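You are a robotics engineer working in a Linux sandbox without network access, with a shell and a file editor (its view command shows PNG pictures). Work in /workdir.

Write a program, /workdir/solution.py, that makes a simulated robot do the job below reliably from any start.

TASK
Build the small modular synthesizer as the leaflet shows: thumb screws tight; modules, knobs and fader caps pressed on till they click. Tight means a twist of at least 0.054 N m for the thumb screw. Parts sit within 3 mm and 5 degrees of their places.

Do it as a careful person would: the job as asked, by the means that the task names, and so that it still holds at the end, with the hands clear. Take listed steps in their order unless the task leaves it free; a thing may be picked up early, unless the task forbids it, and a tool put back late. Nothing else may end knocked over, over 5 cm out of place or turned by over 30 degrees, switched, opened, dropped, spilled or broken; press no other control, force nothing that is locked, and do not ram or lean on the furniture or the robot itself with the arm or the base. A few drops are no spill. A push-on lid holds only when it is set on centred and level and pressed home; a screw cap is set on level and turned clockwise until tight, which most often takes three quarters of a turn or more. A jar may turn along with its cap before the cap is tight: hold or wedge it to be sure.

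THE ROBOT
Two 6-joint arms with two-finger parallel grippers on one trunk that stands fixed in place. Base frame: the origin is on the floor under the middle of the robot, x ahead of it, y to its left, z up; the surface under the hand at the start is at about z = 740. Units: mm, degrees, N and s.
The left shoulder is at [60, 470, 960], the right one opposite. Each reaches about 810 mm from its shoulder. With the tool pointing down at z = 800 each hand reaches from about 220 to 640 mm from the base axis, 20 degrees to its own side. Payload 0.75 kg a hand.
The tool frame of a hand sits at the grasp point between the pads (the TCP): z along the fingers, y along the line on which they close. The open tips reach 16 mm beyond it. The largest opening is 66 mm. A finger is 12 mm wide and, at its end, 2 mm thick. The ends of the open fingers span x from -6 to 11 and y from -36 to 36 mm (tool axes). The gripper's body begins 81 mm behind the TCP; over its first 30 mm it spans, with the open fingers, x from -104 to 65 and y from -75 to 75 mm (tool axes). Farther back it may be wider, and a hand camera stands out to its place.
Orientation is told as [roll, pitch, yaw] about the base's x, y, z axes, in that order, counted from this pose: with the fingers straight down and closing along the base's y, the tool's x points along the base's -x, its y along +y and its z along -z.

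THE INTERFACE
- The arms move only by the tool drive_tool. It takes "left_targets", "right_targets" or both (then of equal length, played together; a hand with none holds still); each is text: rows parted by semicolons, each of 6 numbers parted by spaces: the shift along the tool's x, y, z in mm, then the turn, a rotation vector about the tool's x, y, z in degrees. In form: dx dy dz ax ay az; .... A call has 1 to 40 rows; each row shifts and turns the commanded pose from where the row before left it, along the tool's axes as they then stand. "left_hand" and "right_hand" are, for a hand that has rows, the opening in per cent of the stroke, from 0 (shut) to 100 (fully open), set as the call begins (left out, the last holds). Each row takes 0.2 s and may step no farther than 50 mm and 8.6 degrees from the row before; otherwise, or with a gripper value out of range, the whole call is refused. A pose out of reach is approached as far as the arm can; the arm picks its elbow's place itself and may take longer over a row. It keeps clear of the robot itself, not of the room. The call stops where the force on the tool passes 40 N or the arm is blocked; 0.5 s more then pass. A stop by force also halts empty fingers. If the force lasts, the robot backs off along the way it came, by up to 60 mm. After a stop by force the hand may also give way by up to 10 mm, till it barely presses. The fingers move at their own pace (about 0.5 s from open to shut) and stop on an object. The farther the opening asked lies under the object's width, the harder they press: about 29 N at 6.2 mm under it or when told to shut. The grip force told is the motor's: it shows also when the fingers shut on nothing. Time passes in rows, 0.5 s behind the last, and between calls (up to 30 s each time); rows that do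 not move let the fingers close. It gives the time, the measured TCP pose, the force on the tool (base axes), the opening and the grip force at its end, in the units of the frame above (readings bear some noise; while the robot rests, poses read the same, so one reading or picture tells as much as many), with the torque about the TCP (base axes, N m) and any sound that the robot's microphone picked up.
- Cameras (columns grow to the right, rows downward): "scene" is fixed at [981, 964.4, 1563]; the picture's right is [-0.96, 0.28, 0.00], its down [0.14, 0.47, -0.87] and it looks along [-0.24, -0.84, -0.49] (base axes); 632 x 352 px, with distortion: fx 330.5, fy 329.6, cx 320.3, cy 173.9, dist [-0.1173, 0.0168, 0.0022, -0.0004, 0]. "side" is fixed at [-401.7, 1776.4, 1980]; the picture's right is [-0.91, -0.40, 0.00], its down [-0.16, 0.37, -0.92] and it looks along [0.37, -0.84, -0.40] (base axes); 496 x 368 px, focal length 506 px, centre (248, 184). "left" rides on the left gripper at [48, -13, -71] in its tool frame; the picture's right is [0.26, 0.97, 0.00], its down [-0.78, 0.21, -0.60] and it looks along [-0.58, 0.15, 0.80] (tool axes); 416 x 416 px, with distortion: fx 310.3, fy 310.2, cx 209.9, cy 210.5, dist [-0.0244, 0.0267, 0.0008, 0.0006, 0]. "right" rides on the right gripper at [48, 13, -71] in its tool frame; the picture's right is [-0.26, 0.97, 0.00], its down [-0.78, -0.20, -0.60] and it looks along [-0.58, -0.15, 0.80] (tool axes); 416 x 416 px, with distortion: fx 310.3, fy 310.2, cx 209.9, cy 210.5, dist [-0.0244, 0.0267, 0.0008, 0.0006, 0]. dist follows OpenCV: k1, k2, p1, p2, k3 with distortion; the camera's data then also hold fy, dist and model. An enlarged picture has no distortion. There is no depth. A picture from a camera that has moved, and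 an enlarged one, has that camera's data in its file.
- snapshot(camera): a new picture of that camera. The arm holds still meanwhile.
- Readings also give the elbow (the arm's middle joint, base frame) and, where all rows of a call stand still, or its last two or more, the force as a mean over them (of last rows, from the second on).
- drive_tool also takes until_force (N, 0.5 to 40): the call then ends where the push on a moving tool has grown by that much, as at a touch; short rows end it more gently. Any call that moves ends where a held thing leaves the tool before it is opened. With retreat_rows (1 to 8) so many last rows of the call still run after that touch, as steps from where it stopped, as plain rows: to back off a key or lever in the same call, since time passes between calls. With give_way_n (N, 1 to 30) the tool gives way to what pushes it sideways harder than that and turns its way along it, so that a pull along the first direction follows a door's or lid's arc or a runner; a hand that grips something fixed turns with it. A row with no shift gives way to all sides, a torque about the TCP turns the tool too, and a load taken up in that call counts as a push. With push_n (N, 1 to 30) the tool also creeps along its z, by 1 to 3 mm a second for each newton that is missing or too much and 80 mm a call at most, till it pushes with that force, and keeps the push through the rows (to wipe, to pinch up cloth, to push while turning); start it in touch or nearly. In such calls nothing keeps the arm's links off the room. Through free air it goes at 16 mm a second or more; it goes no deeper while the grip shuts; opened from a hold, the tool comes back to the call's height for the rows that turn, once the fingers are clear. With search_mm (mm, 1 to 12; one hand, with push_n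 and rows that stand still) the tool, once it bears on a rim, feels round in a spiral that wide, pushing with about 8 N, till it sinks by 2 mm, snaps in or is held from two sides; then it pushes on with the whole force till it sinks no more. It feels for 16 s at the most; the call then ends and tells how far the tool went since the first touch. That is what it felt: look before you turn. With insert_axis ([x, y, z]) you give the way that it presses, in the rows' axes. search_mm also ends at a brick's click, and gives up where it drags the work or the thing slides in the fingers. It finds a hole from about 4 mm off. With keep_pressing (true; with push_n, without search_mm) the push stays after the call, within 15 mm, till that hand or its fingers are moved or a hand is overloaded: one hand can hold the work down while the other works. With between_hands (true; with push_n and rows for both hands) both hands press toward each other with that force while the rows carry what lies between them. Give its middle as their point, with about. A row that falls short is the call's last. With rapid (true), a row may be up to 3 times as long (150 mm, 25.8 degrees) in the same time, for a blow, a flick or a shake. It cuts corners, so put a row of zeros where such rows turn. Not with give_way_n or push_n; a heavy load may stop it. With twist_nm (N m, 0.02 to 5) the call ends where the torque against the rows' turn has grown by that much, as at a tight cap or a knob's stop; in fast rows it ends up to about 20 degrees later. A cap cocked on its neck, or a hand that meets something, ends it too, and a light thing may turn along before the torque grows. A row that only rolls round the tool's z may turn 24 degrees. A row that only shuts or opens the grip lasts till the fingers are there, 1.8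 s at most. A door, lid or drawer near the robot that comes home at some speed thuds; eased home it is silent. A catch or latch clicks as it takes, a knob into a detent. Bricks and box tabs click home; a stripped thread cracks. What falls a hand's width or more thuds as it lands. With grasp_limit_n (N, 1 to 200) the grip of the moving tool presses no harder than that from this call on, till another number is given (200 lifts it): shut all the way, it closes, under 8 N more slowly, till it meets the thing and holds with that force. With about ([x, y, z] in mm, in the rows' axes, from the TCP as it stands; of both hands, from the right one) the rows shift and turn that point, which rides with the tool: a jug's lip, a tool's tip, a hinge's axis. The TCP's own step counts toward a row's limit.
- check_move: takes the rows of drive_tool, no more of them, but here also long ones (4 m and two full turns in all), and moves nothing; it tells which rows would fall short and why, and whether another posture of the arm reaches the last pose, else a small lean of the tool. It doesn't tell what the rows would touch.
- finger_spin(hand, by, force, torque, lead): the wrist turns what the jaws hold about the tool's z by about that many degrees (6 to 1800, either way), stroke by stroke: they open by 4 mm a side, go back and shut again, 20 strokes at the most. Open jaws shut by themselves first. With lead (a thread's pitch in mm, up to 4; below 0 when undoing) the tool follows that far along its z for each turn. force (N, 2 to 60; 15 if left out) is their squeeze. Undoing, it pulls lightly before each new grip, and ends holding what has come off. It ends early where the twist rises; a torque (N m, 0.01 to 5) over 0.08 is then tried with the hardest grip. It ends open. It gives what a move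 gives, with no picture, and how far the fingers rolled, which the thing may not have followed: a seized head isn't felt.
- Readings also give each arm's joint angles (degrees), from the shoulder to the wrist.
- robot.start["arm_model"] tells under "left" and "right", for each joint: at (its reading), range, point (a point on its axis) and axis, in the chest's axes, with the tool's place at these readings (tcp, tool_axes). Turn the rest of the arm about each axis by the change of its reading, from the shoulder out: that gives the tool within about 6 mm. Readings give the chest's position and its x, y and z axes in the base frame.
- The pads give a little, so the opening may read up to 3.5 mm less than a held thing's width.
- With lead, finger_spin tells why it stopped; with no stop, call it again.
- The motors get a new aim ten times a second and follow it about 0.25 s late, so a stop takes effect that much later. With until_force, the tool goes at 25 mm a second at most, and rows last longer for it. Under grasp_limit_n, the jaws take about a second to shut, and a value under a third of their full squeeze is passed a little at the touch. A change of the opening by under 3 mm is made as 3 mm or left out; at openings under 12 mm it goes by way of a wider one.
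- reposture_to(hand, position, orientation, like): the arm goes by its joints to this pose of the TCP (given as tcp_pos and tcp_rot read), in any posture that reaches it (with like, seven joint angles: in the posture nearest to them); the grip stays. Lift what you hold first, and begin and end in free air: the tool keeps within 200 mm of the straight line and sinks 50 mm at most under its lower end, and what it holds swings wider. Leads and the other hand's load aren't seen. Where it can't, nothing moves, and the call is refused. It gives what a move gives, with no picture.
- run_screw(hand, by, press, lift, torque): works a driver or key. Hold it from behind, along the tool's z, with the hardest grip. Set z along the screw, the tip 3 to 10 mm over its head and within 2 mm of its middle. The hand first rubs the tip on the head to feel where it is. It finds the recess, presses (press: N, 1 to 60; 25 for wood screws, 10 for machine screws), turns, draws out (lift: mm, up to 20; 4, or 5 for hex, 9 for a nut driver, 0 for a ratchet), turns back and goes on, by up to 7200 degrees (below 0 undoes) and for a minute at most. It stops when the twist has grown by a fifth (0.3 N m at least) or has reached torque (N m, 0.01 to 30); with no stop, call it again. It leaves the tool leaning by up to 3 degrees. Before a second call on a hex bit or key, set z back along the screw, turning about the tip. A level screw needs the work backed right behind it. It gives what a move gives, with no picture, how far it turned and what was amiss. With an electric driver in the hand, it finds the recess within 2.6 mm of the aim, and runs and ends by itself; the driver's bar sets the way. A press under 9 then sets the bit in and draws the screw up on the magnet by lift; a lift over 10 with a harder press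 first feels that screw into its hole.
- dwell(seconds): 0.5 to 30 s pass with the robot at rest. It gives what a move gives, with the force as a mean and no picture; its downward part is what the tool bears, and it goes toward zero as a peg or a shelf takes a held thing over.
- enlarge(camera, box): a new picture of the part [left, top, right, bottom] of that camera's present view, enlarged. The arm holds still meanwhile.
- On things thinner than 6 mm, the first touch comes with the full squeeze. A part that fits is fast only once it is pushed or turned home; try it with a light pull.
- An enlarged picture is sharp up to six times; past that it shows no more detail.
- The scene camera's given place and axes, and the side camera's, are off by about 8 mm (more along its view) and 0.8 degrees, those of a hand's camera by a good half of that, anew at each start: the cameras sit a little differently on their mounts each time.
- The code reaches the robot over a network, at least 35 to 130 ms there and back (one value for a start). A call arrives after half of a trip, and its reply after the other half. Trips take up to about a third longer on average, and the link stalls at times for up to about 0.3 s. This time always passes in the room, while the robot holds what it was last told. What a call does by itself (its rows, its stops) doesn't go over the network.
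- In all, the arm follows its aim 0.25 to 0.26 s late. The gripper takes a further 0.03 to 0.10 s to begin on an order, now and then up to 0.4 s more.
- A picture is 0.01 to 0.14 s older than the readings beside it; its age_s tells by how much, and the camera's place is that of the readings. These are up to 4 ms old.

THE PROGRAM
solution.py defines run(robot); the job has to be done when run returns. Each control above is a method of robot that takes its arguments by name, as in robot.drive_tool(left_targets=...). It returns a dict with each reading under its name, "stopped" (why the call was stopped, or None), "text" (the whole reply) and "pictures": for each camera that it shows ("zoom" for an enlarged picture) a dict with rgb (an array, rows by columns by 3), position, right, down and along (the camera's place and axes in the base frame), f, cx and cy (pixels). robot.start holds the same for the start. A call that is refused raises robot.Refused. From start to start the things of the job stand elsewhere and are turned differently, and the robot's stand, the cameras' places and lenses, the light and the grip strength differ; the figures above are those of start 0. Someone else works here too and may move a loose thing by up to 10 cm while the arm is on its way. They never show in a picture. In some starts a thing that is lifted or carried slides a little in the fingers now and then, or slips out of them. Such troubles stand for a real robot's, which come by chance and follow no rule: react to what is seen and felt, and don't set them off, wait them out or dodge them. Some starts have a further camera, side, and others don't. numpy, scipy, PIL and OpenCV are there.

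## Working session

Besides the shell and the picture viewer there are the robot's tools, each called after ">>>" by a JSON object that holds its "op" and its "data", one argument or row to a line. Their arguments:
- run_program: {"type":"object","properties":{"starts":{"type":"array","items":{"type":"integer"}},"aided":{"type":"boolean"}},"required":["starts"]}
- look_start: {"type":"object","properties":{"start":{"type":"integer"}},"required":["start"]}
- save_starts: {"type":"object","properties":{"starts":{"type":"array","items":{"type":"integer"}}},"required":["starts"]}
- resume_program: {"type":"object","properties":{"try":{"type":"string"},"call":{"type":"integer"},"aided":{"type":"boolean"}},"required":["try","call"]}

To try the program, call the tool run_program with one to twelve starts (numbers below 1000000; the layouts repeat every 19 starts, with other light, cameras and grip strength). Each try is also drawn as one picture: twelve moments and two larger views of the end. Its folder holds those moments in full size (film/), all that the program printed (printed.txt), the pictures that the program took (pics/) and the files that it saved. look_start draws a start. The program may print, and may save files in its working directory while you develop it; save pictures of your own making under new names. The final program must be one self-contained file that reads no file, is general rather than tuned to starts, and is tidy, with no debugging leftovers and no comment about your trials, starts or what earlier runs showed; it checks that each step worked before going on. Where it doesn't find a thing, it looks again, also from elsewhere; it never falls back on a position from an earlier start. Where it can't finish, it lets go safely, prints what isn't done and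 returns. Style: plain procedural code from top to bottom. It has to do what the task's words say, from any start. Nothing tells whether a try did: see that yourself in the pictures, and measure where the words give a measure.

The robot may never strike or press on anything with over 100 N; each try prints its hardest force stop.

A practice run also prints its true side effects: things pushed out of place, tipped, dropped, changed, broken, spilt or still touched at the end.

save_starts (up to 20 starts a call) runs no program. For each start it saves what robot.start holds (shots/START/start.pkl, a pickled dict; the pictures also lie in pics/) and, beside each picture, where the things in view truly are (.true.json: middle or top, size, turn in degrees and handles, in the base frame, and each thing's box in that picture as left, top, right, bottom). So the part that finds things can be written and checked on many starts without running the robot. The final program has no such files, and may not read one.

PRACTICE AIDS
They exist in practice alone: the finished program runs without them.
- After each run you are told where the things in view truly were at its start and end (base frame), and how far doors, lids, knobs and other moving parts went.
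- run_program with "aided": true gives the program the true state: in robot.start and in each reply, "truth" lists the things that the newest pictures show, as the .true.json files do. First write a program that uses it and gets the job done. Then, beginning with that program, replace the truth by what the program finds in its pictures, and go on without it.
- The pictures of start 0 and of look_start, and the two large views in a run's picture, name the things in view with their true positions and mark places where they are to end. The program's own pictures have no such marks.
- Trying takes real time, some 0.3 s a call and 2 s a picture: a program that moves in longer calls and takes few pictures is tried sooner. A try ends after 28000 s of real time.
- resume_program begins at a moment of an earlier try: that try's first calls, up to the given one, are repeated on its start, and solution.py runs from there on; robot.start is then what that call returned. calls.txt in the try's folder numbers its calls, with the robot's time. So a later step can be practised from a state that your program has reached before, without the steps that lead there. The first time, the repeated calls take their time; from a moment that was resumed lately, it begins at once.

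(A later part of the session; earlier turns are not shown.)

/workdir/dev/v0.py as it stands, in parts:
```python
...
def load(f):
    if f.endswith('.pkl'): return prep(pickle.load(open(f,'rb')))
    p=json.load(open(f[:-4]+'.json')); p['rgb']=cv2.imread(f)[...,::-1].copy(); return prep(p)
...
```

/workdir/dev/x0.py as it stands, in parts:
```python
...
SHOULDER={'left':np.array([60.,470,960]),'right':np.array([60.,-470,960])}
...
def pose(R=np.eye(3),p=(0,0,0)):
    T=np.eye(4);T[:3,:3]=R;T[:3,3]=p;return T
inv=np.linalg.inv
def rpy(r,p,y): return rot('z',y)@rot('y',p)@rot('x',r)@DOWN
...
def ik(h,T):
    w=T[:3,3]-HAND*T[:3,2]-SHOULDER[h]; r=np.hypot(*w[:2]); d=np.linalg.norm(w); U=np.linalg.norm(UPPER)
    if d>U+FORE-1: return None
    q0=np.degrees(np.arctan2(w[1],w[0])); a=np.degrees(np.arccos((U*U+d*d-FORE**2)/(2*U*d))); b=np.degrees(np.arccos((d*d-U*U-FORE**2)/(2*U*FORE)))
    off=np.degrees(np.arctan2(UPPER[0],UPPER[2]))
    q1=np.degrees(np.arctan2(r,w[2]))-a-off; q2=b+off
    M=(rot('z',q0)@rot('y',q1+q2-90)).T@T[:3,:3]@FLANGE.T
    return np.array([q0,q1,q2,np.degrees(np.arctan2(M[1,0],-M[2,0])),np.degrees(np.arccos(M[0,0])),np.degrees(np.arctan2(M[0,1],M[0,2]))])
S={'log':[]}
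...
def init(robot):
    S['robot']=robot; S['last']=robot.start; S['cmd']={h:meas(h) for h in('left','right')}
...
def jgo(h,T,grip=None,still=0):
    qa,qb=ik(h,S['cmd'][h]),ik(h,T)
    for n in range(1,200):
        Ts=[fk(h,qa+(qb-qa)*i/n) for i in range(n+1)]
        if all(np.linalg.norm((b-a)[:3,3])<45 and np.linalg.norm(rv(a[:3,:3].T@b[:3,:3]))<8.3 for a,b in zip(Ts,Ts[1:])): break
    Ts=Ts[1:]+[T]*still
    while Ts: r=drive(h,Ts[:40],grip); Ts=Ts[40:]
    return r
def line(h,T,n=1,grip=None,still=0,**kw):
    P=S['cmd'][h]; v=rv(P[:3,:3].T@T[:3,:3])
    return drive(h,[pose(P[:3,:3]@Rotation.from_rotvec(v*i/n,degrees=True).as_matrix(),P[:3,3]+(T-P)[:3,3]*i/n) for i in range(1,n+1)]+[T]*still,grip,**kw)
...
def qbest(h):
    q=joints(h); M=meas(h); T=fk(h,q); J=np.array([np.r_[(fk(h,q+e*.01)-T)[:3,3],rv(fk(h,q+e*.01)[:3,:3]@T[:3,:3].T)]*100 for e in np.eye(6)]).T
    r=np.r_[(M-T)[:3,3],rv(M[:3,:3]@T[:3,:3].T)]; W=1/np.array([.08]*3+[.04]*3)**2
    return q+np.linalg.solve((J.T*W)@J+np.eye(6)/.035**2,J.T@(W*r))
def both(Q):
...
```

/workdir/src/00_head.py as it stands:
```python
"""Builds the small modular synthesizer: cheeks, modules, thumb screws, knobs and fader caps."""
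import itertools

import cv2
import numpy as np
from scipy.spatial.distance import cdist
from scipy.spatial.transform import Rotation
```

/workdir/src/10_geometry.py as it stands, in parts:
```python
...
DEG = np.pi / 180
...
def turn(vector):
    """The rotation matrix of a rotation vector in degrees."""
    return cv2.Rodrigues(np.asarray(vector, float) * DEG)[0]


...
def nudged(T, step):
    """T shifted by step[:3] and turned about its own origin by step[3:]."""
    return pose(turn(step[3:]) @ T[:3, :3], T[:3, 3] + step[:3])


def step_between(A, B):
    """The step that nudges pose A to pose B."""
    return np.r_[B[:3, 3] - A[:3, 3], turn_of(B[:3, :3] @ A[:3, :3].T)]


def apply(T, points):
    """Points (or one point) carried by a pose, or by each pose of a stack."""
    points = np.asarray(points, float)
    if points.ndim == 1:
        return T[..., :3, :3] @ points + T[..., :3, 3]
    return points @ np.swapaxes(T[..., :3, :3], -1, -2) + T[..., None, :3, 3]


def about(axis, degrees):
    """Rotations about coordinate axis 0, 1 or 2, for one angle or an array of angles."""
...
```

View /workdir/v/a.png

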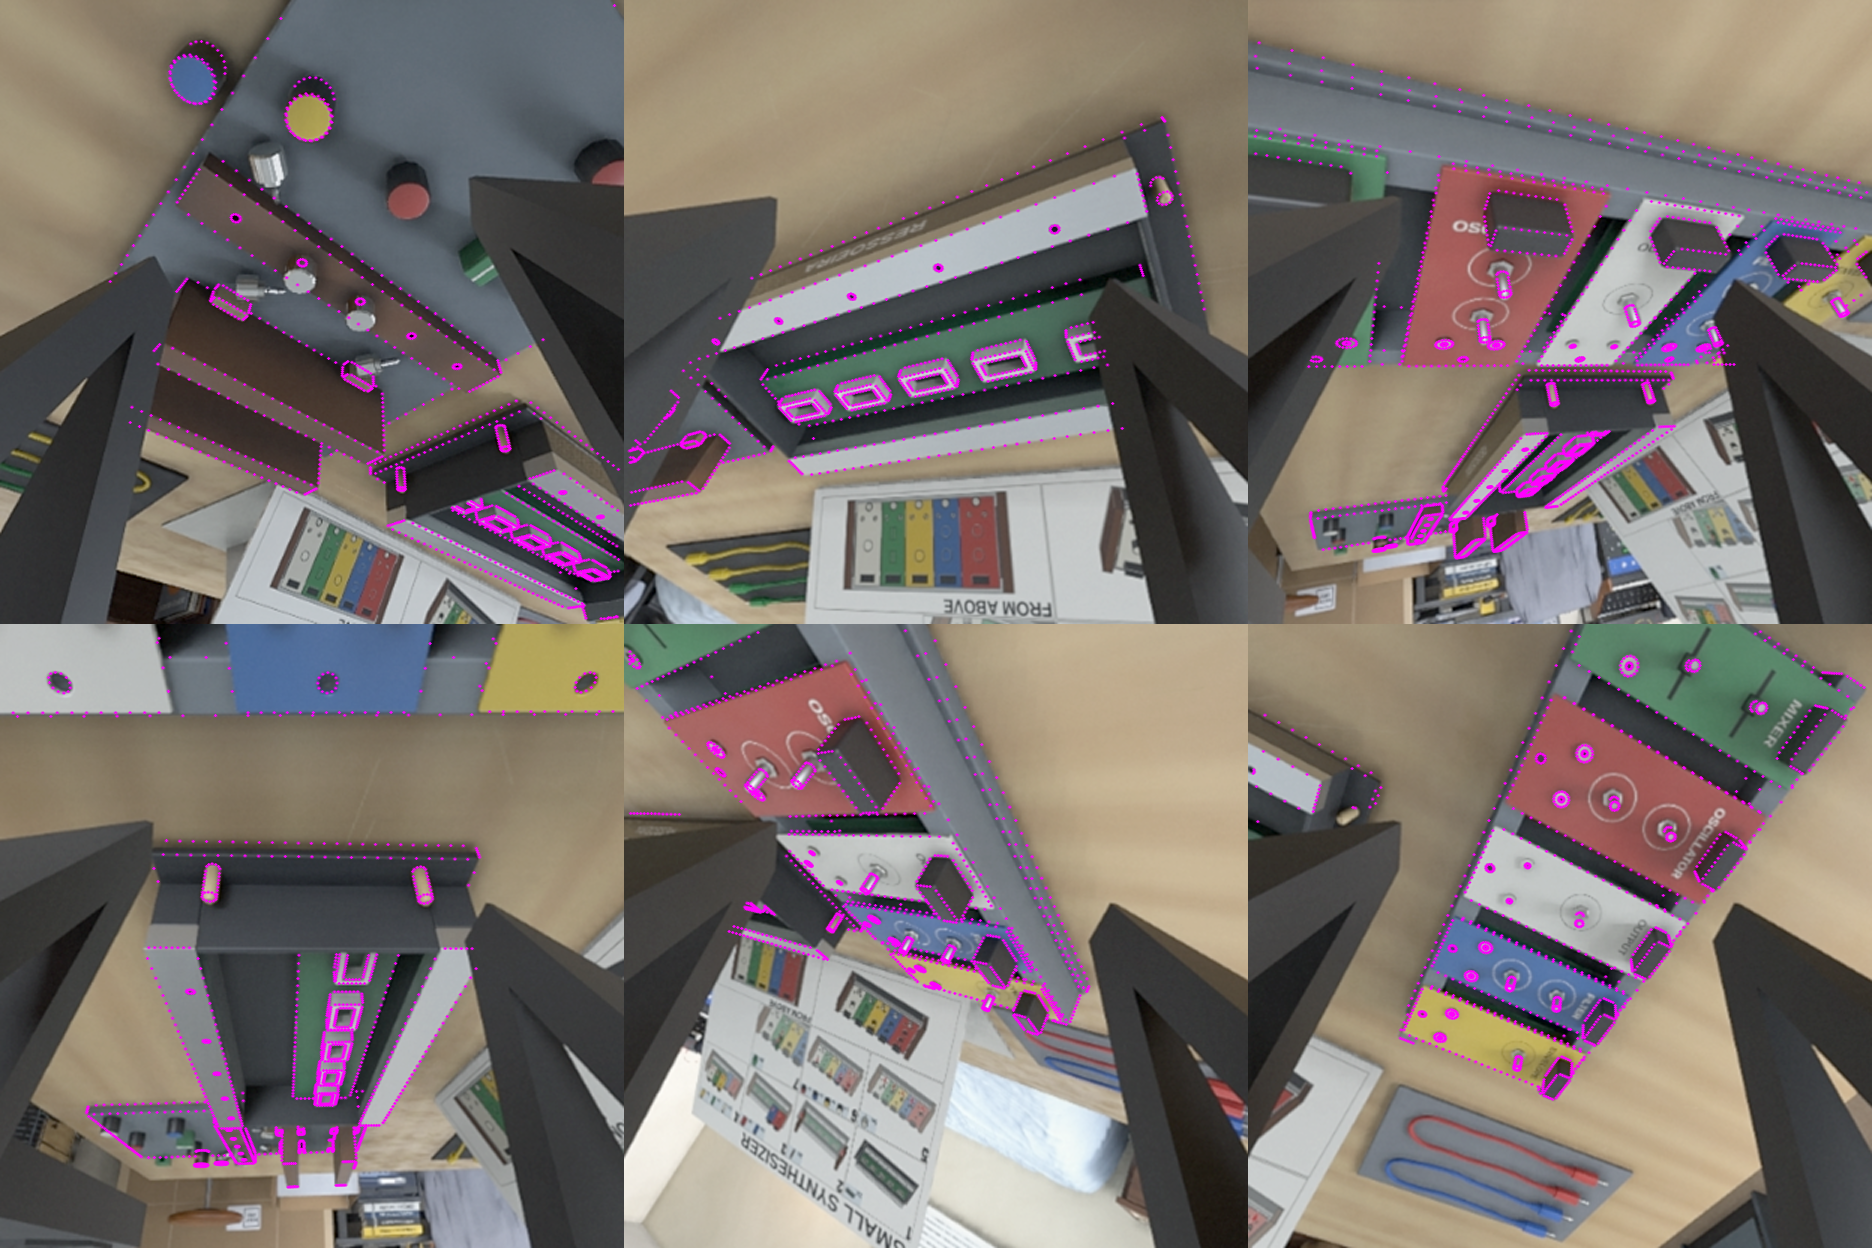

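```bash
cd /workdir
cat > dev/cal.py <<'E'
exec(open('/workdir/dev/v0.py').read())
from scipy.optimize import least_squares
import sys
np.set_printoptions(precision=2,suppress=True,linewidth=200)
SH={'left':np.array([60.,470,960]),'right':np.array([60.,-470,960])}
UPPER=np.array([59.55,0,300.]); FL=np.array([[0,0,1.],[0,1,0],[-1,0,0]])
def chain(h,q,L=np.zeros(4),base=np.zeros(6)):
    R0=turn(base[3:])@about(2,q[0]); A=R0@about(1,q[1]); B=A@about(1,q[2]-90); B2=B@about(0,q[3]); C=B2@about(1,q[4])@about(0,q[5])
    s=SH[h]+base[:3]; e=s+A@(UPPER+[L[3],0,L[0]]); w=e+B[:,0]*(300+L[1]); t=w+C[:,0]*(199.7+L[2])
    return pose(C@FL,t),np.array([s,s,e,w,w,w]),np.array([Z,R0[:,1],R0[:,1],B[:,0],B2[:,1],C[:,0]])
def torque(h,q):
    T,p,a=chain(h,q); ms=[(.8,p[0]*.3+p[2]*.7,2),(.75,p[2]*.4+p[3]*.6,3),(.9,p[3]+T[:3,2]*80-T[:3,0]*8,6)]
    return np.array([sum(m*9.81e-3*np.cross(c-p[j],-Z)@a[j] for m,c,n in ms if j<n) for j in range(6)])
V=pickle.load(open('dev/cams.pkl','rb'))
for s in(0,3,12):
  for h in('right','left'):
    vs=[v for v in V if v['s']==s and v['hand']==h and v['score']>.6 and v['H'] is not None and np.diag(inv(v['H']+1e-6*np.eye(6)))[:3].max()<.5]
    if len(vs)<8 or (s,h)==(3,'right'): continue
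    for v in vs: v['tau']=torque(h,v['q']); v['m']=inv(v['tool'])@v['cam0']; v['d']=inv(chain(h,v['q'])[0])@v['tool']
    for name,sig in dict(off=[3]*6+[3]*3+[.5]*3+[0]*22,sag=[3]*6+[3]*3+[.5]*3+[0,1,1,3,3,3]+[0]*16,lash=[3]*6+[3]*3+[.5]*3+[0,1,1,3,3,3]+[0,0,0,1,1,1]+[0]*10,all=[3]*6+[3]*3+[.5]*3+[0,1,1,3,3,3]+[0,0,0,1,1,1]+[3]*4+[3,3,3,.5,.5,0]).items():
        sig=np.array(sig,float)
        def errs(u):
            x=u*sig; out=[]
            for v in vs:
                T=chain(h,v['q']+x[:6]+x[12:18]*v['tau']+x[18:24]*np.tanh(v['tau']/.02),x[24:28],x[28:34])[0]@v['d']@nudged(v['m'],x[6:12])
                out.append(step_between(T@pose(at=(0,0,120)),v['cam']@pose(at=(0,0,120))))
            return np.array(out)
        r=least_squares(lambda u:np.r_[(errs(u)/[.4,.4,.4,.15,.15,.15]).ravel(),u],np.zeros(34),loss='soft_l1'); E=errs(r.x); x=r.x*sig
        print(s,h,len(vs),name,'rms',np.sqrt(np.mean(E**2,0)),'off',x[:6],'mnt',x[6:12],*((x[12:18],) if name!='off' else ()),*((x[21:24],) if name in('lash','all') else ()),*((x[24:],) if name=='all' else ()))
        if name=='sag' and len(sys.argv)>1 and sys.argv[1]==f'{s}{h}':
            for v,e in zip(vs,E):
                T,p,a=chain(h,v['q']); c=apply(v['cam'],(0,0,120)); J=np.c_[np.cross(a,c-p)*DEG,a].T
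                print(v['f'][-7:-4],v['q'].round(0),v['tau'][1:],'dq',np.linalg.solve(J,e),'lag',np.linalg.solve(np.c_[np.cross(a,T[:3,3]-p)*DEG,a].T,step_between(v['cmd'],v['tool'])))
E
OMP_NUM_THREADS=1 python3 dev/cal.py 0right
```

```text
0 right 38 off rms [0.46 0.51 0.46 0.12 0.15 0.11] off [ 0.26 -0.02 -0.24 -1.17  0.56  3.67] mnt [-2.13 -0.12  0.05 -0.1   0.5   0.06]
0 right 38 sag rms [0.4  0.47 0.37 0.15 0.15 0.07] off [ 0.25  0.27 -0.23 -1.15  0.5   3.67] mnt [-1.99 -0.18 -0.62 -0.1   0.47  0.07] [ 0.   -0.03 -0.01 -0.52 -0.3   0.95]
003 [ 67. -12. 148. -28.  40.  61.] [ 2.83  2.91  0.18  0.04 -0.01] dq [-0.55 -0.29 -0.05  0.77 -0.01 -1.17] lag [-0.53  1.05 -0.68 -0.6   0.15  0.15]
004 [ 23.   7. 112.  27.  47. 121.] [ 5.72  3.63 -0.17  0.09 -0.  ] dq [ 0.34  0.34 -0.67 -0.86  0.4   1.08] lag [ 0.08 -0.52  0.5  -0.61 -0.26 -0.05]
005 [ 40.  -0. 137.   7.  26.  61.] [4.24 2.98 0.02 0.24 0.02] dq [-0.03 -0.08 -0.09  0.12  0.28 -0.13] lag [ 0.05  0.36 -0.4  -0.33  0.43  0.88]
006 [ 60.  40.  67. -16.  79.  11.] [ 8.97  3.79  0.19 -0.02 -0.02] dq [-0.05  0.04 -0.12  0.09  0.06 -0.17] lag [-0.02 -0.28  0.69 -0.15 -0.3   0.43]
007 [ 70.   6. 129. -38.  43. 113.] [ 4.9   2.93  0.25 -0.07  0.01] dq [-0.36 -0.11 -0.08  0.67 -0.14 -0.94] lag [-0.58  0.61 -0.34 -0.46  0.26 -0.19]
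008 [ 64.   0. 123. -20.  42. 113.] [4.79 3.5  0.19 0.12 0.02] dq [-0.26 -0.16  0.25  0.3  -0.31 -0.59] lag [ 0.19  0.54  0.75 -1.29  0.34  0.59]
009 [ 47. -12. 146.  -6.  39.  11.] [ 2.88  3.02  0.04  0.15 -0.  ] dq [-0.25 -0.08 -0.04  0.29  0.12 -0.51] lag [ 0.46  0.09 -0.19 -1.04  0.25  1.28]
010 [ 47.  25.  83.  -6.  65. -24.] [ 7.86  3.92  0.04  0.15 -0.01] dq [-0.04  0.09 -0.32  0.04  0.46 -0.1 ] lag [ 0.07 -0.04 -0.3  -0.24  0.47  0.5 ]
011 [ 44.  -7. 129.   7.  40.  61.] [4.09 3.62 0.01 0.24 0.02] dq [ 0.13  0.09 -0.04 -0.2  -0.01  0.24] lag [ 0.44  0.79 -0.58 -0.66  0.14  0.1 ]
012 [ 44.  -8. 130.   6.  41.  62.] [4.01 3.63 0.01 0.24 0.02] dq [ 0.09  0.12 -0.07 -0.17 -0.01  0.22] lag [ 0.02  0.44 -0.23 -0.49 -0.1   0.36]
013 [ 44.  -7. 129.   7.  40.  60.] [4.07 3.62 0.01 0.25 0.02] dq [ 0.15  0.1  -0.09 -0.24  0.06  0.34] lag [ 0.17 -0.16  0.21 -0.58  0.04  0.58]
014 [ 45.  -9. 130.   6.  41.  62.] [3.93 3.65 0.01 0.25 0.02] dq [ 0.17  0.15 -0.05 -0.3  -0.05  0.41] lag [ 0.21 -0.2   0.11 -0.55 -0.04  0.47]
015 [ 43.  -8. 130.   7.  40.  60.] [4.03 3.62 0.01 0.24 0.02] dq [ 0.15  0.19 -0.12 -0.26  0.02  0.37] lag [-0.04  0.15 -0.12 -0.69 -0.01  0.31]
016 [ 44.  -7. 130.   7.  40.  61.] [4.07 3.6  0.01 0.25 0.02] dq [ 0.13  0.14 -0.06 -0.23 -0.01  0.33] lag [ 0.03  0.15 -0.04 -0.56 -0.03  0.53]
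017 [ 44.  -8. 130.   7.  41.  60.] [4.01 3.63 0.01 0.24 0.02] dq [ 0.16  0.13 -0.12 -0.31  0.07  0.44] lag [ 0.07  0.39 -0.42 -0.4   0.28  0.19]
018 [ 28.   7. 120.   2.  45. -99.] [ 5.38  3.27 -0.07  0.09 -0.01] dq [ 0.11  0.04 -0.28 -0.2   0.41  0.24] lag [ 0.26 -0.7   0.56 -0.16 -0.14  0.67]
019 [ 32.  -5. 137.  -4.  39. -22.] [ 3.81  3.13 -0.    0.18 -0.01] dq [ 0.08 -0.07  0.05 -0.06  0.02  0.08] lag [ 0.07  0.62 -0.97  0.12  0.71 -0.04]
020 [52. 55. 27. 12. 90. 91.] [10.1   4.03 -0.07  0.09  0.01] dq [-0.03  1.63 -3.14  0.    1.72  0.39] lag [ 0.   -0.59  0.95 -0.83 -0.23 -0.33]
021 [ 68.  10. 129. -39.  70.  20.] [ 4.81  2.47  0.28 -0.32 -0.04] dq [-0.33 -0.4   0.26  0.06 -0.42 -0.4 ] lag [-0.46  0.67 -0.79 -0.18  0.64  0.47]
022 [ 69.  17. 112. -29.  52. 146.] [ 6.22  3.04  0.25 -0.11  0.02] dq [-0.27 -0.08 -0.02  0.41 -0.1  -0.62] lag [-0.24 -0.25  0.42 -0.89  0.49  0.35]
023 [ 61. -14. 145. -28.  46.  41.] [ 2.87  3.13  0.2   0.04 -0.02] dq [-0.29 -0.09 -0.01  0.32 -0.11 -0.52] lag [ 1.    1.08 -0.62 -0.96  0.36  1.85]
024 [ 43.  22.  87.  -0.  65. -51.] [ 7.51  3.89 -0.05  0.12 -0.01] dq [ 0.02  0.05 -0.15 -0.24  0.23  0.18] lag [ 0.39 -1.03  1.43 -0.88 -0.58  0.97]
025 [ -11.   -8.  149.   34.   44. -131.] [ 2.86  2.53 -0.22 -0.15 -0.01] dq [ 0.54 -0.21 -0.02 -0.52 -0.1   0.95] lag [ 0.14  0.74 -0.52  0.87  0.05 -1.01]
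026 [ 37. -10. 142.  -9.  43. -15.] [ 3.22  3.08  0.03  0.13 -0.01] dq [ 0.07 -0.08  0.03 -0.03  0.    0.19] lag [-0.21  0.08  0.75 -0.28 -0.51  0.46]
027 [ 38. -10. 141.  -9.  43. -15.] [ 3.25  3.12  0.04  0.13 -0.01] dq [ 0.08 -0.09  0.02 -0.03  0.04  0.09] lag [ 0.2  -0.02  0.31 -0.4  -0.22  0.53]
028 [ 38. -10. 142.  -9.  42. -14.] [ 3.24  3.11  0.04  0.13 -0.01] dq [ 0.02 -0.1   0.04 -0.    0.02  0.02] lag [ 0.17 -0.27  0.12 -0.25 -0.05  0.58]
029 [ 38. -10. 141.  -9.  43. -14.] [ 3.28  3.12  0.04  0.13 -0.01] dq [ 0.06 -0.11  0.01  0.01  0.06  0.05] lag [ 0.22 -0.07  0.08 -0.44 -0.15  0.57]
030 [ 38. -10. 141.  -9.  44. -15.] [ 3.26  3.14  0.04  0.13 -0.01] dq [ 0.05 -0.09  0.04 -0.    0.02  0.04] lag [-0.12  0.    0.05 -0.25 -0.21  0.1 ]
031 [ 37. -10. 141.  -9.  43. -15.] [ 3.26  3.13  0.04  0.13 -0.01] dq [ 0.06 -0.03 -0.   -0.05  0.01  0.09] lag [ 0.06 -0.12  0.03 -0.36 -0.1   0.15]
032 [ 37. -10. 141.  -8.  43. -15.] [ 3.24  3.14  0.03  0.14 -0.01] dq [ 0.08 -0.06  0.01 -0.01  0.02  0.09] lag [-0.16 -0.23  0.28 -0.04 -0.37  0.03]
033 [ 30. -29. 152. -15.  38. -44.] [ 1.59  3.59  0.05  0.26 -0.03] dq [ 0.3   0.02  0.03 -0.21 -0.02  0.47] lag [ 0.73 -0.07 -0.17 -0.14  0.3   1.18]
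034 [ 65.  22. 106. -34.  28. 111.] [7.11 3.5  0.2  0.19 0.03] dq [-0.12 -0.19  0.21  0.73 -0.21 -0.81] lag [-0.25  0.05 -0.07 -0.27  0.73 -0.21]
035 [ 38.  -3. 128.  15.  51.  37.] [ 4.34  3.39 -0.07  0.1   0.01] dq [ 0.04  0.03  0.01 -0.17 -0.07  0.11] lag [ 0.2   0.98 -0.62 -0.76 -0.68  0.36]
036 [ 37.  12.  95.   3.  56. 147.] [6.52 3.95 0.01 0.15 0.01] dq [-0.03  0.42 -0.54  0.09  0.41 -0.05] lag [ 0.24 -0.38  0.36  0.03 -0.07  0.05]
037 [ 44. -28. 154. -21.  37.  -7.] [ 1.57  3.5   0.1   0.24 -0.02] dq [-0.32  0.03  0.08  0.36 -0.26 -0.57] lag [-0.2   0.6  -0.39 -0.23 -0.15  0.56]
038 [ 56.  19.  89. -35.  64. -67.] [ 7.28  3.93  0.29  0.07 -0.02] dq [-0.04 -0.   -0.14  0.16  0.1  -0.3 ] lag [-0.29 -0.35  0.23 -0.14 -0.07  0.23]
039 [ 62. -17. 139. -20.  62.   7.] [ 2.77  3.43  0.18  0.01 -0.02] dq [-0.34 -0.01  0.06  0.09 -0.23 -0.32] lag [-0.02  0.74 -0.65 -0.95  0.35  0.3 ]
040 [ 35.  10. 108. -16.  64. -68.] [ 5.94  3.49  0.1  -0.02 -0.  ] dq [ 0.13  0.08 -0.23 -0.04  0.24  0.12] lag [ 0.26 -0.44  0.64 -0.09 -0.43  0.74]
0 right 38 lash rms [0.36 0.48 0.37 0.15 0.16 0.07] off [ 0.25  0.26 -0.22 -1.17  0.5   3.66] mnt [-2.   -0.2  -0.58 -0.09  0.48  0.07] [-0.   -0.03 -0.01 -0.87 -0.25  0.32] [ 0.09 -0.01  0.03]
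0 right 38 all rms [0.16 0.22 0.31 0.06 0.08 0.05] off [ 0.38 -0.31  0.36 -1.21  0.14  3.84] mnt [-1.38  0.02 -0.63 -0.1   0.44  0.08] [ 0.   -0.01  0.01 -0.19 -0.06 -0.1 ] [ 0.04 -0.   -0.02] [-0.96 -0.9  -0.69 -0.31  3.72  2.22  1.48 -0.2   0.17  0.  ]
0 left 38 off rms [0.49 0.94 0.67 0.15 0.11 0.06] off [-0.8   0.29 -0.44  2.71  0.85  1.32] mnt [-1.   -0.61  8.69 -0.12  0.14  0.07]
0 left 38 sag rms [0.42 0.99 0.37 0.13 0.14 0.06] off [-0.81  0.71 -0.86  2.73  0.83  1.31] mnt [-0.87 -0.62  8.09 -0.11  0.11  0.06] [-0.   -0.05  0.11  0.01 -0.23 -1.3 ]
0 left 38 lash rms [0.42 0.99 0.37 0.13 0.14 0.06] off [-0.81  0.71 -0.86  2.73  0.83  1.3 ] mnt [-0.85 -0.62  8.1  -0.1   0.12  0.06] [ 0.   -0.05  0.11 -0.15 -0.23  0.45] [ 0.03  0.   -0.06]
0 left 38 all rms [0.24 0.21 0.26 0.07 0.07 0.04] off [-0.78 -0.05 -0.14  2.6   0.87  1.39] mnt [ 0.05 -0.77  3.12 -0.08  0.03  0.05] [-0.   -0.02  0.01 -0.07 -0.3   0.54] [-0.01  0.03 -0.06] [-0.61 -1.66  2.71 -0.1   3.56 -3.02 -2.81  0.3   0.07  0.  ]
3 left 11 off rms [0.55 0.67 0.34 0.12 0.1  0.1 ] off [ 0.1   0.04 -0.33  0.37  1.07  2.1 ] mnt [-4.94 -1.45  9.79  0.54  0.31  0.09]
3 left 11 sag rms [0.39 0.75 0.23 0.14 0.1  0.07] off [ 0.11  0.48 -1.38  0.42  0.92  2.07] mnt [-5.11 -1.35  9.08  0.55  0.28  0.09] [-0.   -0.05  0.31 -0.1   0.16 -1.56]
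3 left 11 lash rms [0.4  0.74 0.22 0.13 0.1  0.06] off [ 0.11  0.45 -1.35  0.42  0.85  2.11] mnt [-5.1  -1.37  9.21  0.56  0.27  0.09] [-0.   -0.05  0.3   0.66  0.18 -0.02] [-0.09  0.09 -0.16]
3 left 11 all rms [0.16 0.11 0.26 0.09 0.06 0.05] off [-0.31  0.46  0.25  0.38  0.56  1.69] mnt [-4.91 -1.81  3.62  0.49  0.29  0.09] [-0.   -0.02 -0.02  0.41  0.06  0.1 ] [-0.01  0.08 -0.1 ] [-1.32 -1.26  3.62 -0.2   5.11  0.31 -0.12 -0.19 -0.35  0.  ]
12 right 35 off rms [0.32 0.31 0.42 0.08 0.09 0.07] off [ 0.37 -0.02 -0.01 -0.82 -0.07  2.05] mnt [-3.5  -2.36  2.19  0.31 -0.05  0.06]
12 right 35 sag rms [0.33 0.31 0.38 0.08 0.09 0.07] off [ 0.37  0.09 -0.11 -0.83 -0.08  2.06] mnt [-3.44 -2.38  1.97  0.32 -0.07  0.05] [-0.   -0.01  0.03 -0.08 -0.21 -1.3 ]
12 right 35 lash rms [0.32 0.31 0.37 0.08 0.1  0.07] off [ 0.37  0.09 -0.11 -0.83 -0.08  2.06] mnt [-3.44 -2.39  1.95  0.32 -0.07  0.06] [ 0.   -0.01  0.03 -0.38 -0.23 -0.32] [ 0.04  0.   -0.04]
12 right 35 all rms [0.23 0.32 0.34 0.08 0.08 0.07] off [ 0.3   0.06 -0.09 -0.9  -0.2   1.99] mnt [-3.39 -2.54  1.26  0.36 -0.07  0.09] [ 0.   -0.01  0.05 -0.26 -0.01 -0.38] [ 0.04 -0.   -0.05] [-0.15 -0.23  1.42 -0.   -0.15  0.62  1.14  0.06  0.12  0.  ]
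12 left 11 off rms [0.91 1.33 1.43 0.17 0.17 0.07] off [ 0.3   0.71 -0.67  1.1   2.03 -0.22] mnt [ 0.55  5.14 -1.07 -0.19  0.09 -0.07]
12 left 11 sag rms [0.67 0.9  0.36 0.22 0.18 0.09] off [ 0.43  1.69 -2.16  0.89  1.74 -0.06] mnt [ 1.37  4.76 -2.19 -0.25  0.01 -0.06] [ 0.   -0.15  0.43 -1.9   1.25 -0.74]
12 left 11 lash rms [0.65 0.81 0.38 0.25 0.17 0.11] off [ 0.42  1.69 -1.86  0.79  1.76 -0.03] mnt [ 1.26  4.98 -2.12 -0.29 -0.03 -0.06] [-0.   -0.15  0.33 -2.47  2.7   0.21] [ 0.02 -0.26 -0.08]
12 left 11 all rms [0.16 0.18 0.24 0.11 0.07 0.05] off [-0.39 -0.14  0.53  1.21  1.75 -1.01] mnt [ 1.88  3.86 -0.94 -0.15  0.06 -0.1 ] [-0.   -0.02  0.03  0.34  0.42 -0.01] [-0.06 -0.02 -0.05] [-1.71 -0.59 -1.   -0.43  9.62 -0.77  1.62  0.1   0.07  0.  ]
```

```bash
cd /workdir
cut -c1-200 runs/009_start0/log.txt; head -20 runs/009_start0/calls.txt | cut -c1-600
```

```text
t=1.4 real 1.47 l cmd [430. 170. 900.] err [4.4 1.5 7.5] dq [ 0.58 -0.23 -1.13 -0.26  1.01  0.26] F [2.1, -1.2, 4.3] w 66.0 0.0 
t=3.4 real 2.06 r cmd [ 560. -220.  900.] err [-4.9 -0.5  2.9] dq [ 0.23 -0.73  0.33 -0.38  1.18  0.53] F [-7.6, -3.4, 0.8] w 66.0 0.0 
h   57  -15 -101  -24   92   39 |  4.2  1.7  6.4 ||   22  -62   22  -45  103   55 | -4.0 -0.3  2.7 ||
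h   56  -14 -100  -24   91   39 |  4.1  1.7  6.2 ||   22  -61   20  -45  102   55 | -3.8 -0.3  2.8 ||
A   29  -37  -62  -33   -7   12 |  3.8 -1.4  6.3 ||    3  -74    5  -45    7   -3 |  0.4 -0.4  6.7 ||
A   25  -71  -18  -44   -7    7 |  1.9 -0.7  6.9 ||   -4  -37  -18  -17    2   12 |  1.5 -0.2  4.8 ||
A   14  -61    5  -52  -48    3 |  1.2 -1.6  4.8 ||   38  -37    5  -42  -25   24 | -0.5  2.9  3.7 ||
A    6  -54  -22  -58  -20   -5 |  1.0 -2.6  5.7 ||  -10  -19  -36  -23   -4   -6 |  2.7 -0.4  4.3 ||
h    5  -54  -19  -58  -20   -5 |  0.8 -2.5  5.5 ||  -11  -17  -35  -16   -3   -5 |  2.5 -0.4  4.0 ||
h    5  -51  -17  -58  -18   -5 |  0.7 -2.4  5.2 ||  -10  -15  -31  -16   -5   -5 |  2.4 -0.3  3.6 ||
H    6  -46   -4  -50  -12   -6 |  0.2 -1.6  4.1 ||   -9  -11  -13  -14   -2   -5 |  1.3 -0.7  2.0 ||
B    0  108    3  -39   53   28 | -3.4  1.0 -9.1 ||    4  157  -18   23   65  -27 | -3.0 -0.3 -15.2 ||
B    3  138  -15  -19   41   -8 | -2.0  1.1 -10.7 ||  -10  147  -17   36   65  -36 | -2.4 -1.3 -14.3 ||
B  -15  107   32  -30   31  -20 | -4.6  0.8 -10.5 ||  -13  204  -85   35  103  -36 | -0.8 -0.8 -16.2 ||
B  -11  142   10  -21   21   20 | -3.4  0.5 -12.3 ||   15  155   -6   14   45   -5 | -3.4  0.4 -15.5 ||
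h  -10  141    5  -25   22   21 | -3.2  0.4 -12.0 ||   12  154  -13   17   46  -16 | -3.1  0.4 -15.0 ||
h  -11  136    2  -22   22   20 | -3.0  0.3 -11.4 ||   10  149  -16   16   47  -17 | -2.7  0.3 -14.3 ||
H  -13  125  -10  -27   19   20 | -2.5 -0.6 -9.9 ||    7  136  -24   24   35  -17 | -1.8  0.6 -12.3 ||
A   -4  -32  -38  -53  -41  -10 |  1.6 -4.0  4.6 ||   12  -60  -48  -42   52   -4 |  1.2  1.1  8.1 ||
A   41  -14 -107  -51   44   21 |  4.3 -1.2  6.6 ||   14  -56  -45  -46   35   21 |  1.4  1.2  7.8 ||
A   13  -36  -70  -58   -8   13 |  2.8 -3.3  6.6 ||  -33    5  -78   24   15  -65 |  4.5 -0.9  4.3 ||
   0   13  -36  -64  -58   -9   13 |  2.6 -3.2  6.3 ||  -32   15  -78   23   25  -59 |  4.1 -1.0  3.2 ||
   0   14  -33  -58  -58  -10   13 |  2.4 -2.9  5.7 ||  -32   16  -77   23   25  -59 |  4.0 -1.0  3.0 ||
  20   12  -24  -51  -22   31   32 |  1.6 -0.9  4.6 ||  -30   16  -77   15   64    4 |  2.9 -1.4  2.3 ||
  40   13  -23  -49  -22   31   42 |  1.5 -0.8  4.4 ||  -14   18  -78   14   64   31 |  2.3 -0.1  2.1 ||
 -40   15  -19  -16  -67  -39   31 |  1.3 -2.2  2.4 ||  -15   16  -74   14   28  -53 |  3.1  0.2  2.7 ||
 -40   15  -18  -14  -67  -40   31 |  1.2 -2.2  2.2 ||  -15   15  -68   14   24  -53 |  3.0  0.1  2.5 ||
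  40   13  -19  -11  -12  -11   51 |  1.4 -0.2  2.1 ||   -1   19  -53    4   57   73 |  0.8  0.4  0.6 ||
  40   14  -19   -9  -12  -11   51 |  1.3 -0.1  2.0 ||   -1   20  -53    4   66   73 |  0.5  0.3  0.3 ||
 -20   13  -15  -11  -28   -1   -6 |  0.7 -0.4  1.9 ||   -1   19  -45    5   36  -38 |  1.0  0.5  0.4 ||
 -20   12  -14  -12  -29   -2   -7 |  0.7 -0.5  1.8 ||   -1   21  -45    4   37  -38 |  0.9  0.4  0.2 ||
  40   13  -14  -11  -21   31   52 |  0.0  0.5  1.8 ||   -2   24  -47   54   46  -14 |  0.4  1.2  0.0 ||
   0   13  -14  -11  -21   31   32 |  0.0  0.5  1.8 ||   -1   26  -45   25   45  -15 |  0.5  0.7 -0.4 ||
R  -19    6 -137  -40   40  -40 |  2.4 -5.8  6.3 ||  -37    0 -112    3   62  -66 |  5.1 -1.4  6.1 ||
R   18  -21 -122  -59   47   20 |  3.5 -3.4  7.9 ||   -8  -16  -35   27   -3  -23 |  2.0  0.7  4.0 ||
R  -22    8 -110  -49   -8  -10 |  2.4 -6.5  4.8 ||  -23   16 -107   25   25  -75 |  5.0  0.5  5.0 ||
A  -17   46 -148  -58   -7   -7 |  3.6 -7.3  3.5 ||   -4   37  -83   14   -1  -34 |  3.7  1.6  1.8 ||
A   -6   28 -107  -61   -8    9 |  2.7 -5.5  3.0 ||  -12  -30 -115   -5   76  -45 |  4.1  0.7  9.1 ||
1 1.4 s drive_tool
2 3.4 s drive_tool
3 4.2 s drive_tool
4 5.0 s drive_tool
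5 6.4 s drive_tool
6 7.8 s drive_tool
7 9.4 s drive_tool
8 10.8 s drive_tool
9 11.6 s drive_tool
10 12.4 s drive_tool
11 18.0 s drive_tool
12 19.6 s drive_tool
13 21.0 s drive_tool
14 22.4 s drive_tool
15 23.9 s drive_tool
16 24.7 s drive_tool
17 25.5 s drive_tool
18 31.1 s drive_tool
19 32.5 s drive_tool
20 33.9 s drive_tool
```

```bash
cd /workdir && cp dev/x0.py solution.py && cat >> solution.py <<'E'
def run(robot):
    init(robot); rng=np.random.default_rng(1); out=[]
    jgo('left',pose(rpy(0,0,-30),[430,170,900])); jgo('right',pose(rpy(0,-30,30),[560,-220,900]))
    Q={h:ik(h,S['cmd'][h]) for h in SHOULDER}
    def do(tag,offs):
        both({h:[Q[h]+o for o in offs] for h in SHOULDER})
        for h in SHOULDER: out.append(dict(tag=tag,h=h,c=Q[h]+offs[-1],off=offs[-1],q=qbest(h),w=np.r_[S['last'][h+'_ft_force'],S['last'][h+'_moment']],text=S['last']['text']))
    B=np.array([1,2.5,1.8,1,1,1]); o=B*0
    for i in range(25): do('rnd',[B*rng.normal(size=6)*.3]*3)
    for a in list(np.arange(-1,1,.1))+list(np.arange(1,-1,-.1)): do('ramp',[B*a]*3)
    for i in range(8): do('slow',[-B,-B]+[-B*a for a in np.linspace(.9,0,10)]+[o,o])
    for i in range(8): do('fast',[-B,-B,o,o,o])
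    for i in range(12): do('tiny',[B*.01*(i+1)]*3)
    pickle.dump(out,open('data.pkl','wb'))
E
```

```text
(no output)
```

>>> {"op": "run_program", "data": {
  "starts": [0,7],
  "aided": true
}}

```text
start 0: the program ran to its end; ended at 137 s after 95 calls; force stops 0; side effects: none; picture: runs/010_start0/film.png
truly, at the start (base frame, mm): small synthesizer case middle [456.0, 41.0, 762.0], turned -92.0 degrees; walnut cheek middle [438.0, -255.0, 772.0], turned 0.0 degrees; walnut cheek middle [498.0, -255.0, 772.0], turned 0.0 degrees; oscillator module middle [329.0, 330.0, 773.0], turned 0.0 degrees; filter module middle [462.0, 330.0, 773.0], turned 0.0 degrees; envelope module middle [526.0, 330.0, 773.0], turned 0.0 degrees; mixer module middle [260.0, 330.0, 773.0], turned 0.0 degrees; output module middle [398.0, 330.0, 773.0], turned 0.0 degrees; thumb screw middle [408.0, -211.0, 755.0], turned 62.0 degrees; thumb screw middle [352.0, -325.0, 755.0], turned 138.0 degrees; thumb screw middle [375.0, -255.0, 763.0], turned -90.0 degrees; thumb screw middle [375.0, -291.0, 763.0], turned -90.0 degrees; thumb screw middle [406.0, -294.0, 755.0], turned 37.0 degrees; blue topped knob middle [339.0, -368.0, 748.0], turned 80.0 degrees; yellow topped knob middle [320.0, -330.0, 757.0], turned -90.0 degrees; knob board middle [380.0, -255.0, 750.0], turned -90.0 degrees
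truly, at the end (base frame, mm): small synthesizer case middle [456.0, 41.0, 762.0], turned -92.0 degrees; walnut cheek middle [438.0, -255.0, 772.0], turned 0.0 degrees; walnut cheek middle [498.0, -255.0, 772.0], turned 0.0 degrees; oscillator module middle [329.0, 330.0, 773.0], turned 0.0 degrees; filter module middle [462.0, 330.0, 773.0], turned 0.0 degrees; envelope module middle [526.0, 330.0, 773.0], turned 0.0 degrees; mixer module middle [260.0, 330.0, 773.0], turned 0.0 degrees; output module middle [398.0, 330.0, 773.0], turned 0.0 degrees; module holder middle [395.0, 330.0, 757.0], turned 0.0 degrees; yellow patch lead middle [691.0, -310.0, 748.0]; knob board middle [380.0, -255.0, 750.0], turned -90.0 degrees; black cable mat middle [730.0, -335.0, 742.0], turned -90.0 degrees; green patch lead middle [769.0, -310.0, 748.0]; synthesizer leaflet middle [707.0, 42.0, 873.0], turned -97.0 degrees; red patch lead middle [692.0, 380.0, 748.0]; grey cable mat middle [730.0, 405.0, 742.0], turned -90.0 degrees

start 7: the program ran to its end; ended at 133 s after 95 calls; force stops 0; side effects: none; picture: runs/010_start7/film.png
truly, at the start (base frame, mm): small synthesizer case middle [433.0, 38.0, 762.0], turned -81.0 degrees; walnut cheek middle [438.0, -255.0, 772.0], turned 0.0 degrees; walnut cheek middle [598.0, -295.0, 751.0], turned 0.0 degrees; oscillator module middle [337.0, 329.0, 773.0], turned 5.0 degrees; filter module middle [470.0, 340.0, 773.0], turned 5.0 degrees; envelope module middle [592.0, 367.0, 763.0], turned 155.0 degrees; mixer module middle [269.0, 324.0, 773.0], turned 5.0 degrees; output module middle [406.0, 335.0, 773.0], turned 5.0 degrees; thumb screw middle [405.0, -305.0, 755.0], turned -3.0 degrees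; thumb screw middle [375.0, -219.0, 763.0], turned -90.0 degrees; thumb screw middle [375.0, -255.0, 763.0], turned -90.0 degrees; thumb screw middle [375.0, -291.0, 763.0], turned -90.0 degrees; thumb screw middle [348.0, -172.0, 755.0], turned 146.0 degrees; red topped knob middle [320.0, -280.0, 757.0], turned -90.0 degrees; blue topped knob middle [244.0, -374.0, 748.0], turned 176.0 degrees; blue topped knob middle [320.0, -180.0, 757.0], turned -90.0 degrees
truly, at the end (base frame, mm): small synthesizer case middle [433.0, 38.0, 762.0], turned -81.0 degrees; walnut cheek middle [438.0, -255.0, 772.0], turned 0.0 degrees; walnut cheek middle [598.0, -295.0, 751.0], turned 0.0 degrees; oscillator module middle [337.0, 329.0, 773.0], turned 5.0 degrees; filter module middle [470.0, 340.0, 773.0], turned 5.0 degrees; envelope module middle [592.0, 367.0, 763.0], turned 155.0 degrees; mixer module middle [269.0, 324.0, 773.0], turned 5.0 degrees; output module middle [406.0, 335.0, 773.0], turned 5.0 degrees; red topped knob middle [320.0, -280.0, 757.0], turned -90.0 degrees; blue topped knob middle [320.0, -180.0, 757.0], turned -90.0 degrees; yellow topped knob middle [320.0, -330.0, 757.0], turned -90.0 degrees; green fader cap middle [320.0, -230.0, 757.0], turned -90.0 degrees; yellow patch lead middle [691.0, -310.0, 748.0]; module holder middle [403.0, 335.0, 757.0], turned 5.0 degrees; knob board middle [380.0, -255.0, 750.0], turned -90.0 degrees; black cable mat middle [730.0, -335.0, 742.0], turned -90.0 degrees
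```

```bash
cd /workdir && cat > dev/plot.py <<'E'
import numpy as np,cv2
def plot(series,w=600,h=220,title='',xs=None):
    im=np.full((h,w,3),255,np.uint8); lo=min(np.min(s) for s in series); hi=max(np.max(s) for s in series)+1e-9
    f=lambda v:(h-10-(np.asarray(v)-lo)/(hi-lo)*(h-20))
    cv2.line(im,(0,int(f(0))),(w,int(f(0))),(200,200,200))
    for s,c in zip(series,[(200,0,0),(0,0,220),(0,150,0),(0,0,0),(200,0,200),(0,150,200)]):
        x=np.linspace(5,w-5,len(s)) if xs is None else 5+(xs-xs.min())/np.ptp(xs)*(w-10)
        p=np.c_[x,f(s)].astype(np.int32)
        if xs is None: cv2.polylines(im,[p],False,c,1,cv2.LINE_AA)
        for u in p: cv2.circle(im,tuple(map(int,u)),2,c,-1)
    cv2.putText(im,f'{title} [{lo:.2f},{hi:.2f}]',(5,14),0,.5,(0,0,0)); im[-1]=0; im[:,-1]=0; return im
def grid(ims,n,f='v/a.png'):
    ims=list(ims)+[ims[0]*0]*(-len(ims)%n); cv2.imwrite(f,np.vstack([np.hstack(ims[i:i+n]) for i in range(0,len(ims),n)]))
E
cat > dev/t4.py <<'E'
exec(open('dev/cal.py').read().split("V=pickle")[0]); exec(open('dev/plot.py').read())
cols=[]
for s,h in((0,'left'),(0,'right'),(7,'left')):
    d=[r for r in pickle.load(open(f'runs/010_start{s}/data.pkl','rb')) if r['h']==h]; tau=[]
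    for r in d:
        T,p,a=chain(h,r['q']); tau.append(np.cross(a,T[:3,3]-p)@r['w'][:3]/1000+a@r['w'][3:])
    tau=np.array(tau); e=np.array([r['c']-r['q'] for r in d]); off=np.array([r['off'] for r in d])
    k=np.sum(tau*e,0)/np.sum(e*e,0); print(k,k/DEG)
    cols.append([plot([off[:,j],e[:,j],tau[:,j]/k[j]],title=f'{s}{h} j{j+1} cmd, lag(red), tau/k(green)',w=640) for j in range(6)])
grid([c[j] for j in range(6) for c in cols],3)
E
python3 dev/t4.py
```

```text
[-0.1  -1.45 -0.   -0.07  0.05 -0.05] [ -5.79 -83.35  -0.12  -4.27   2.78  -2.89]
[ 0.04 -1.8  -1.45 -0.01 -0.03 -0.06] [   2.14 -103.08  -82.81   -0.51   -1.61   -3.22]
[-0.13 -1.65  0.05 -0.05 -0.19 -0.02] [ -7.25 -94.27   3.13  -2.88 -11.07  -1.04]
```

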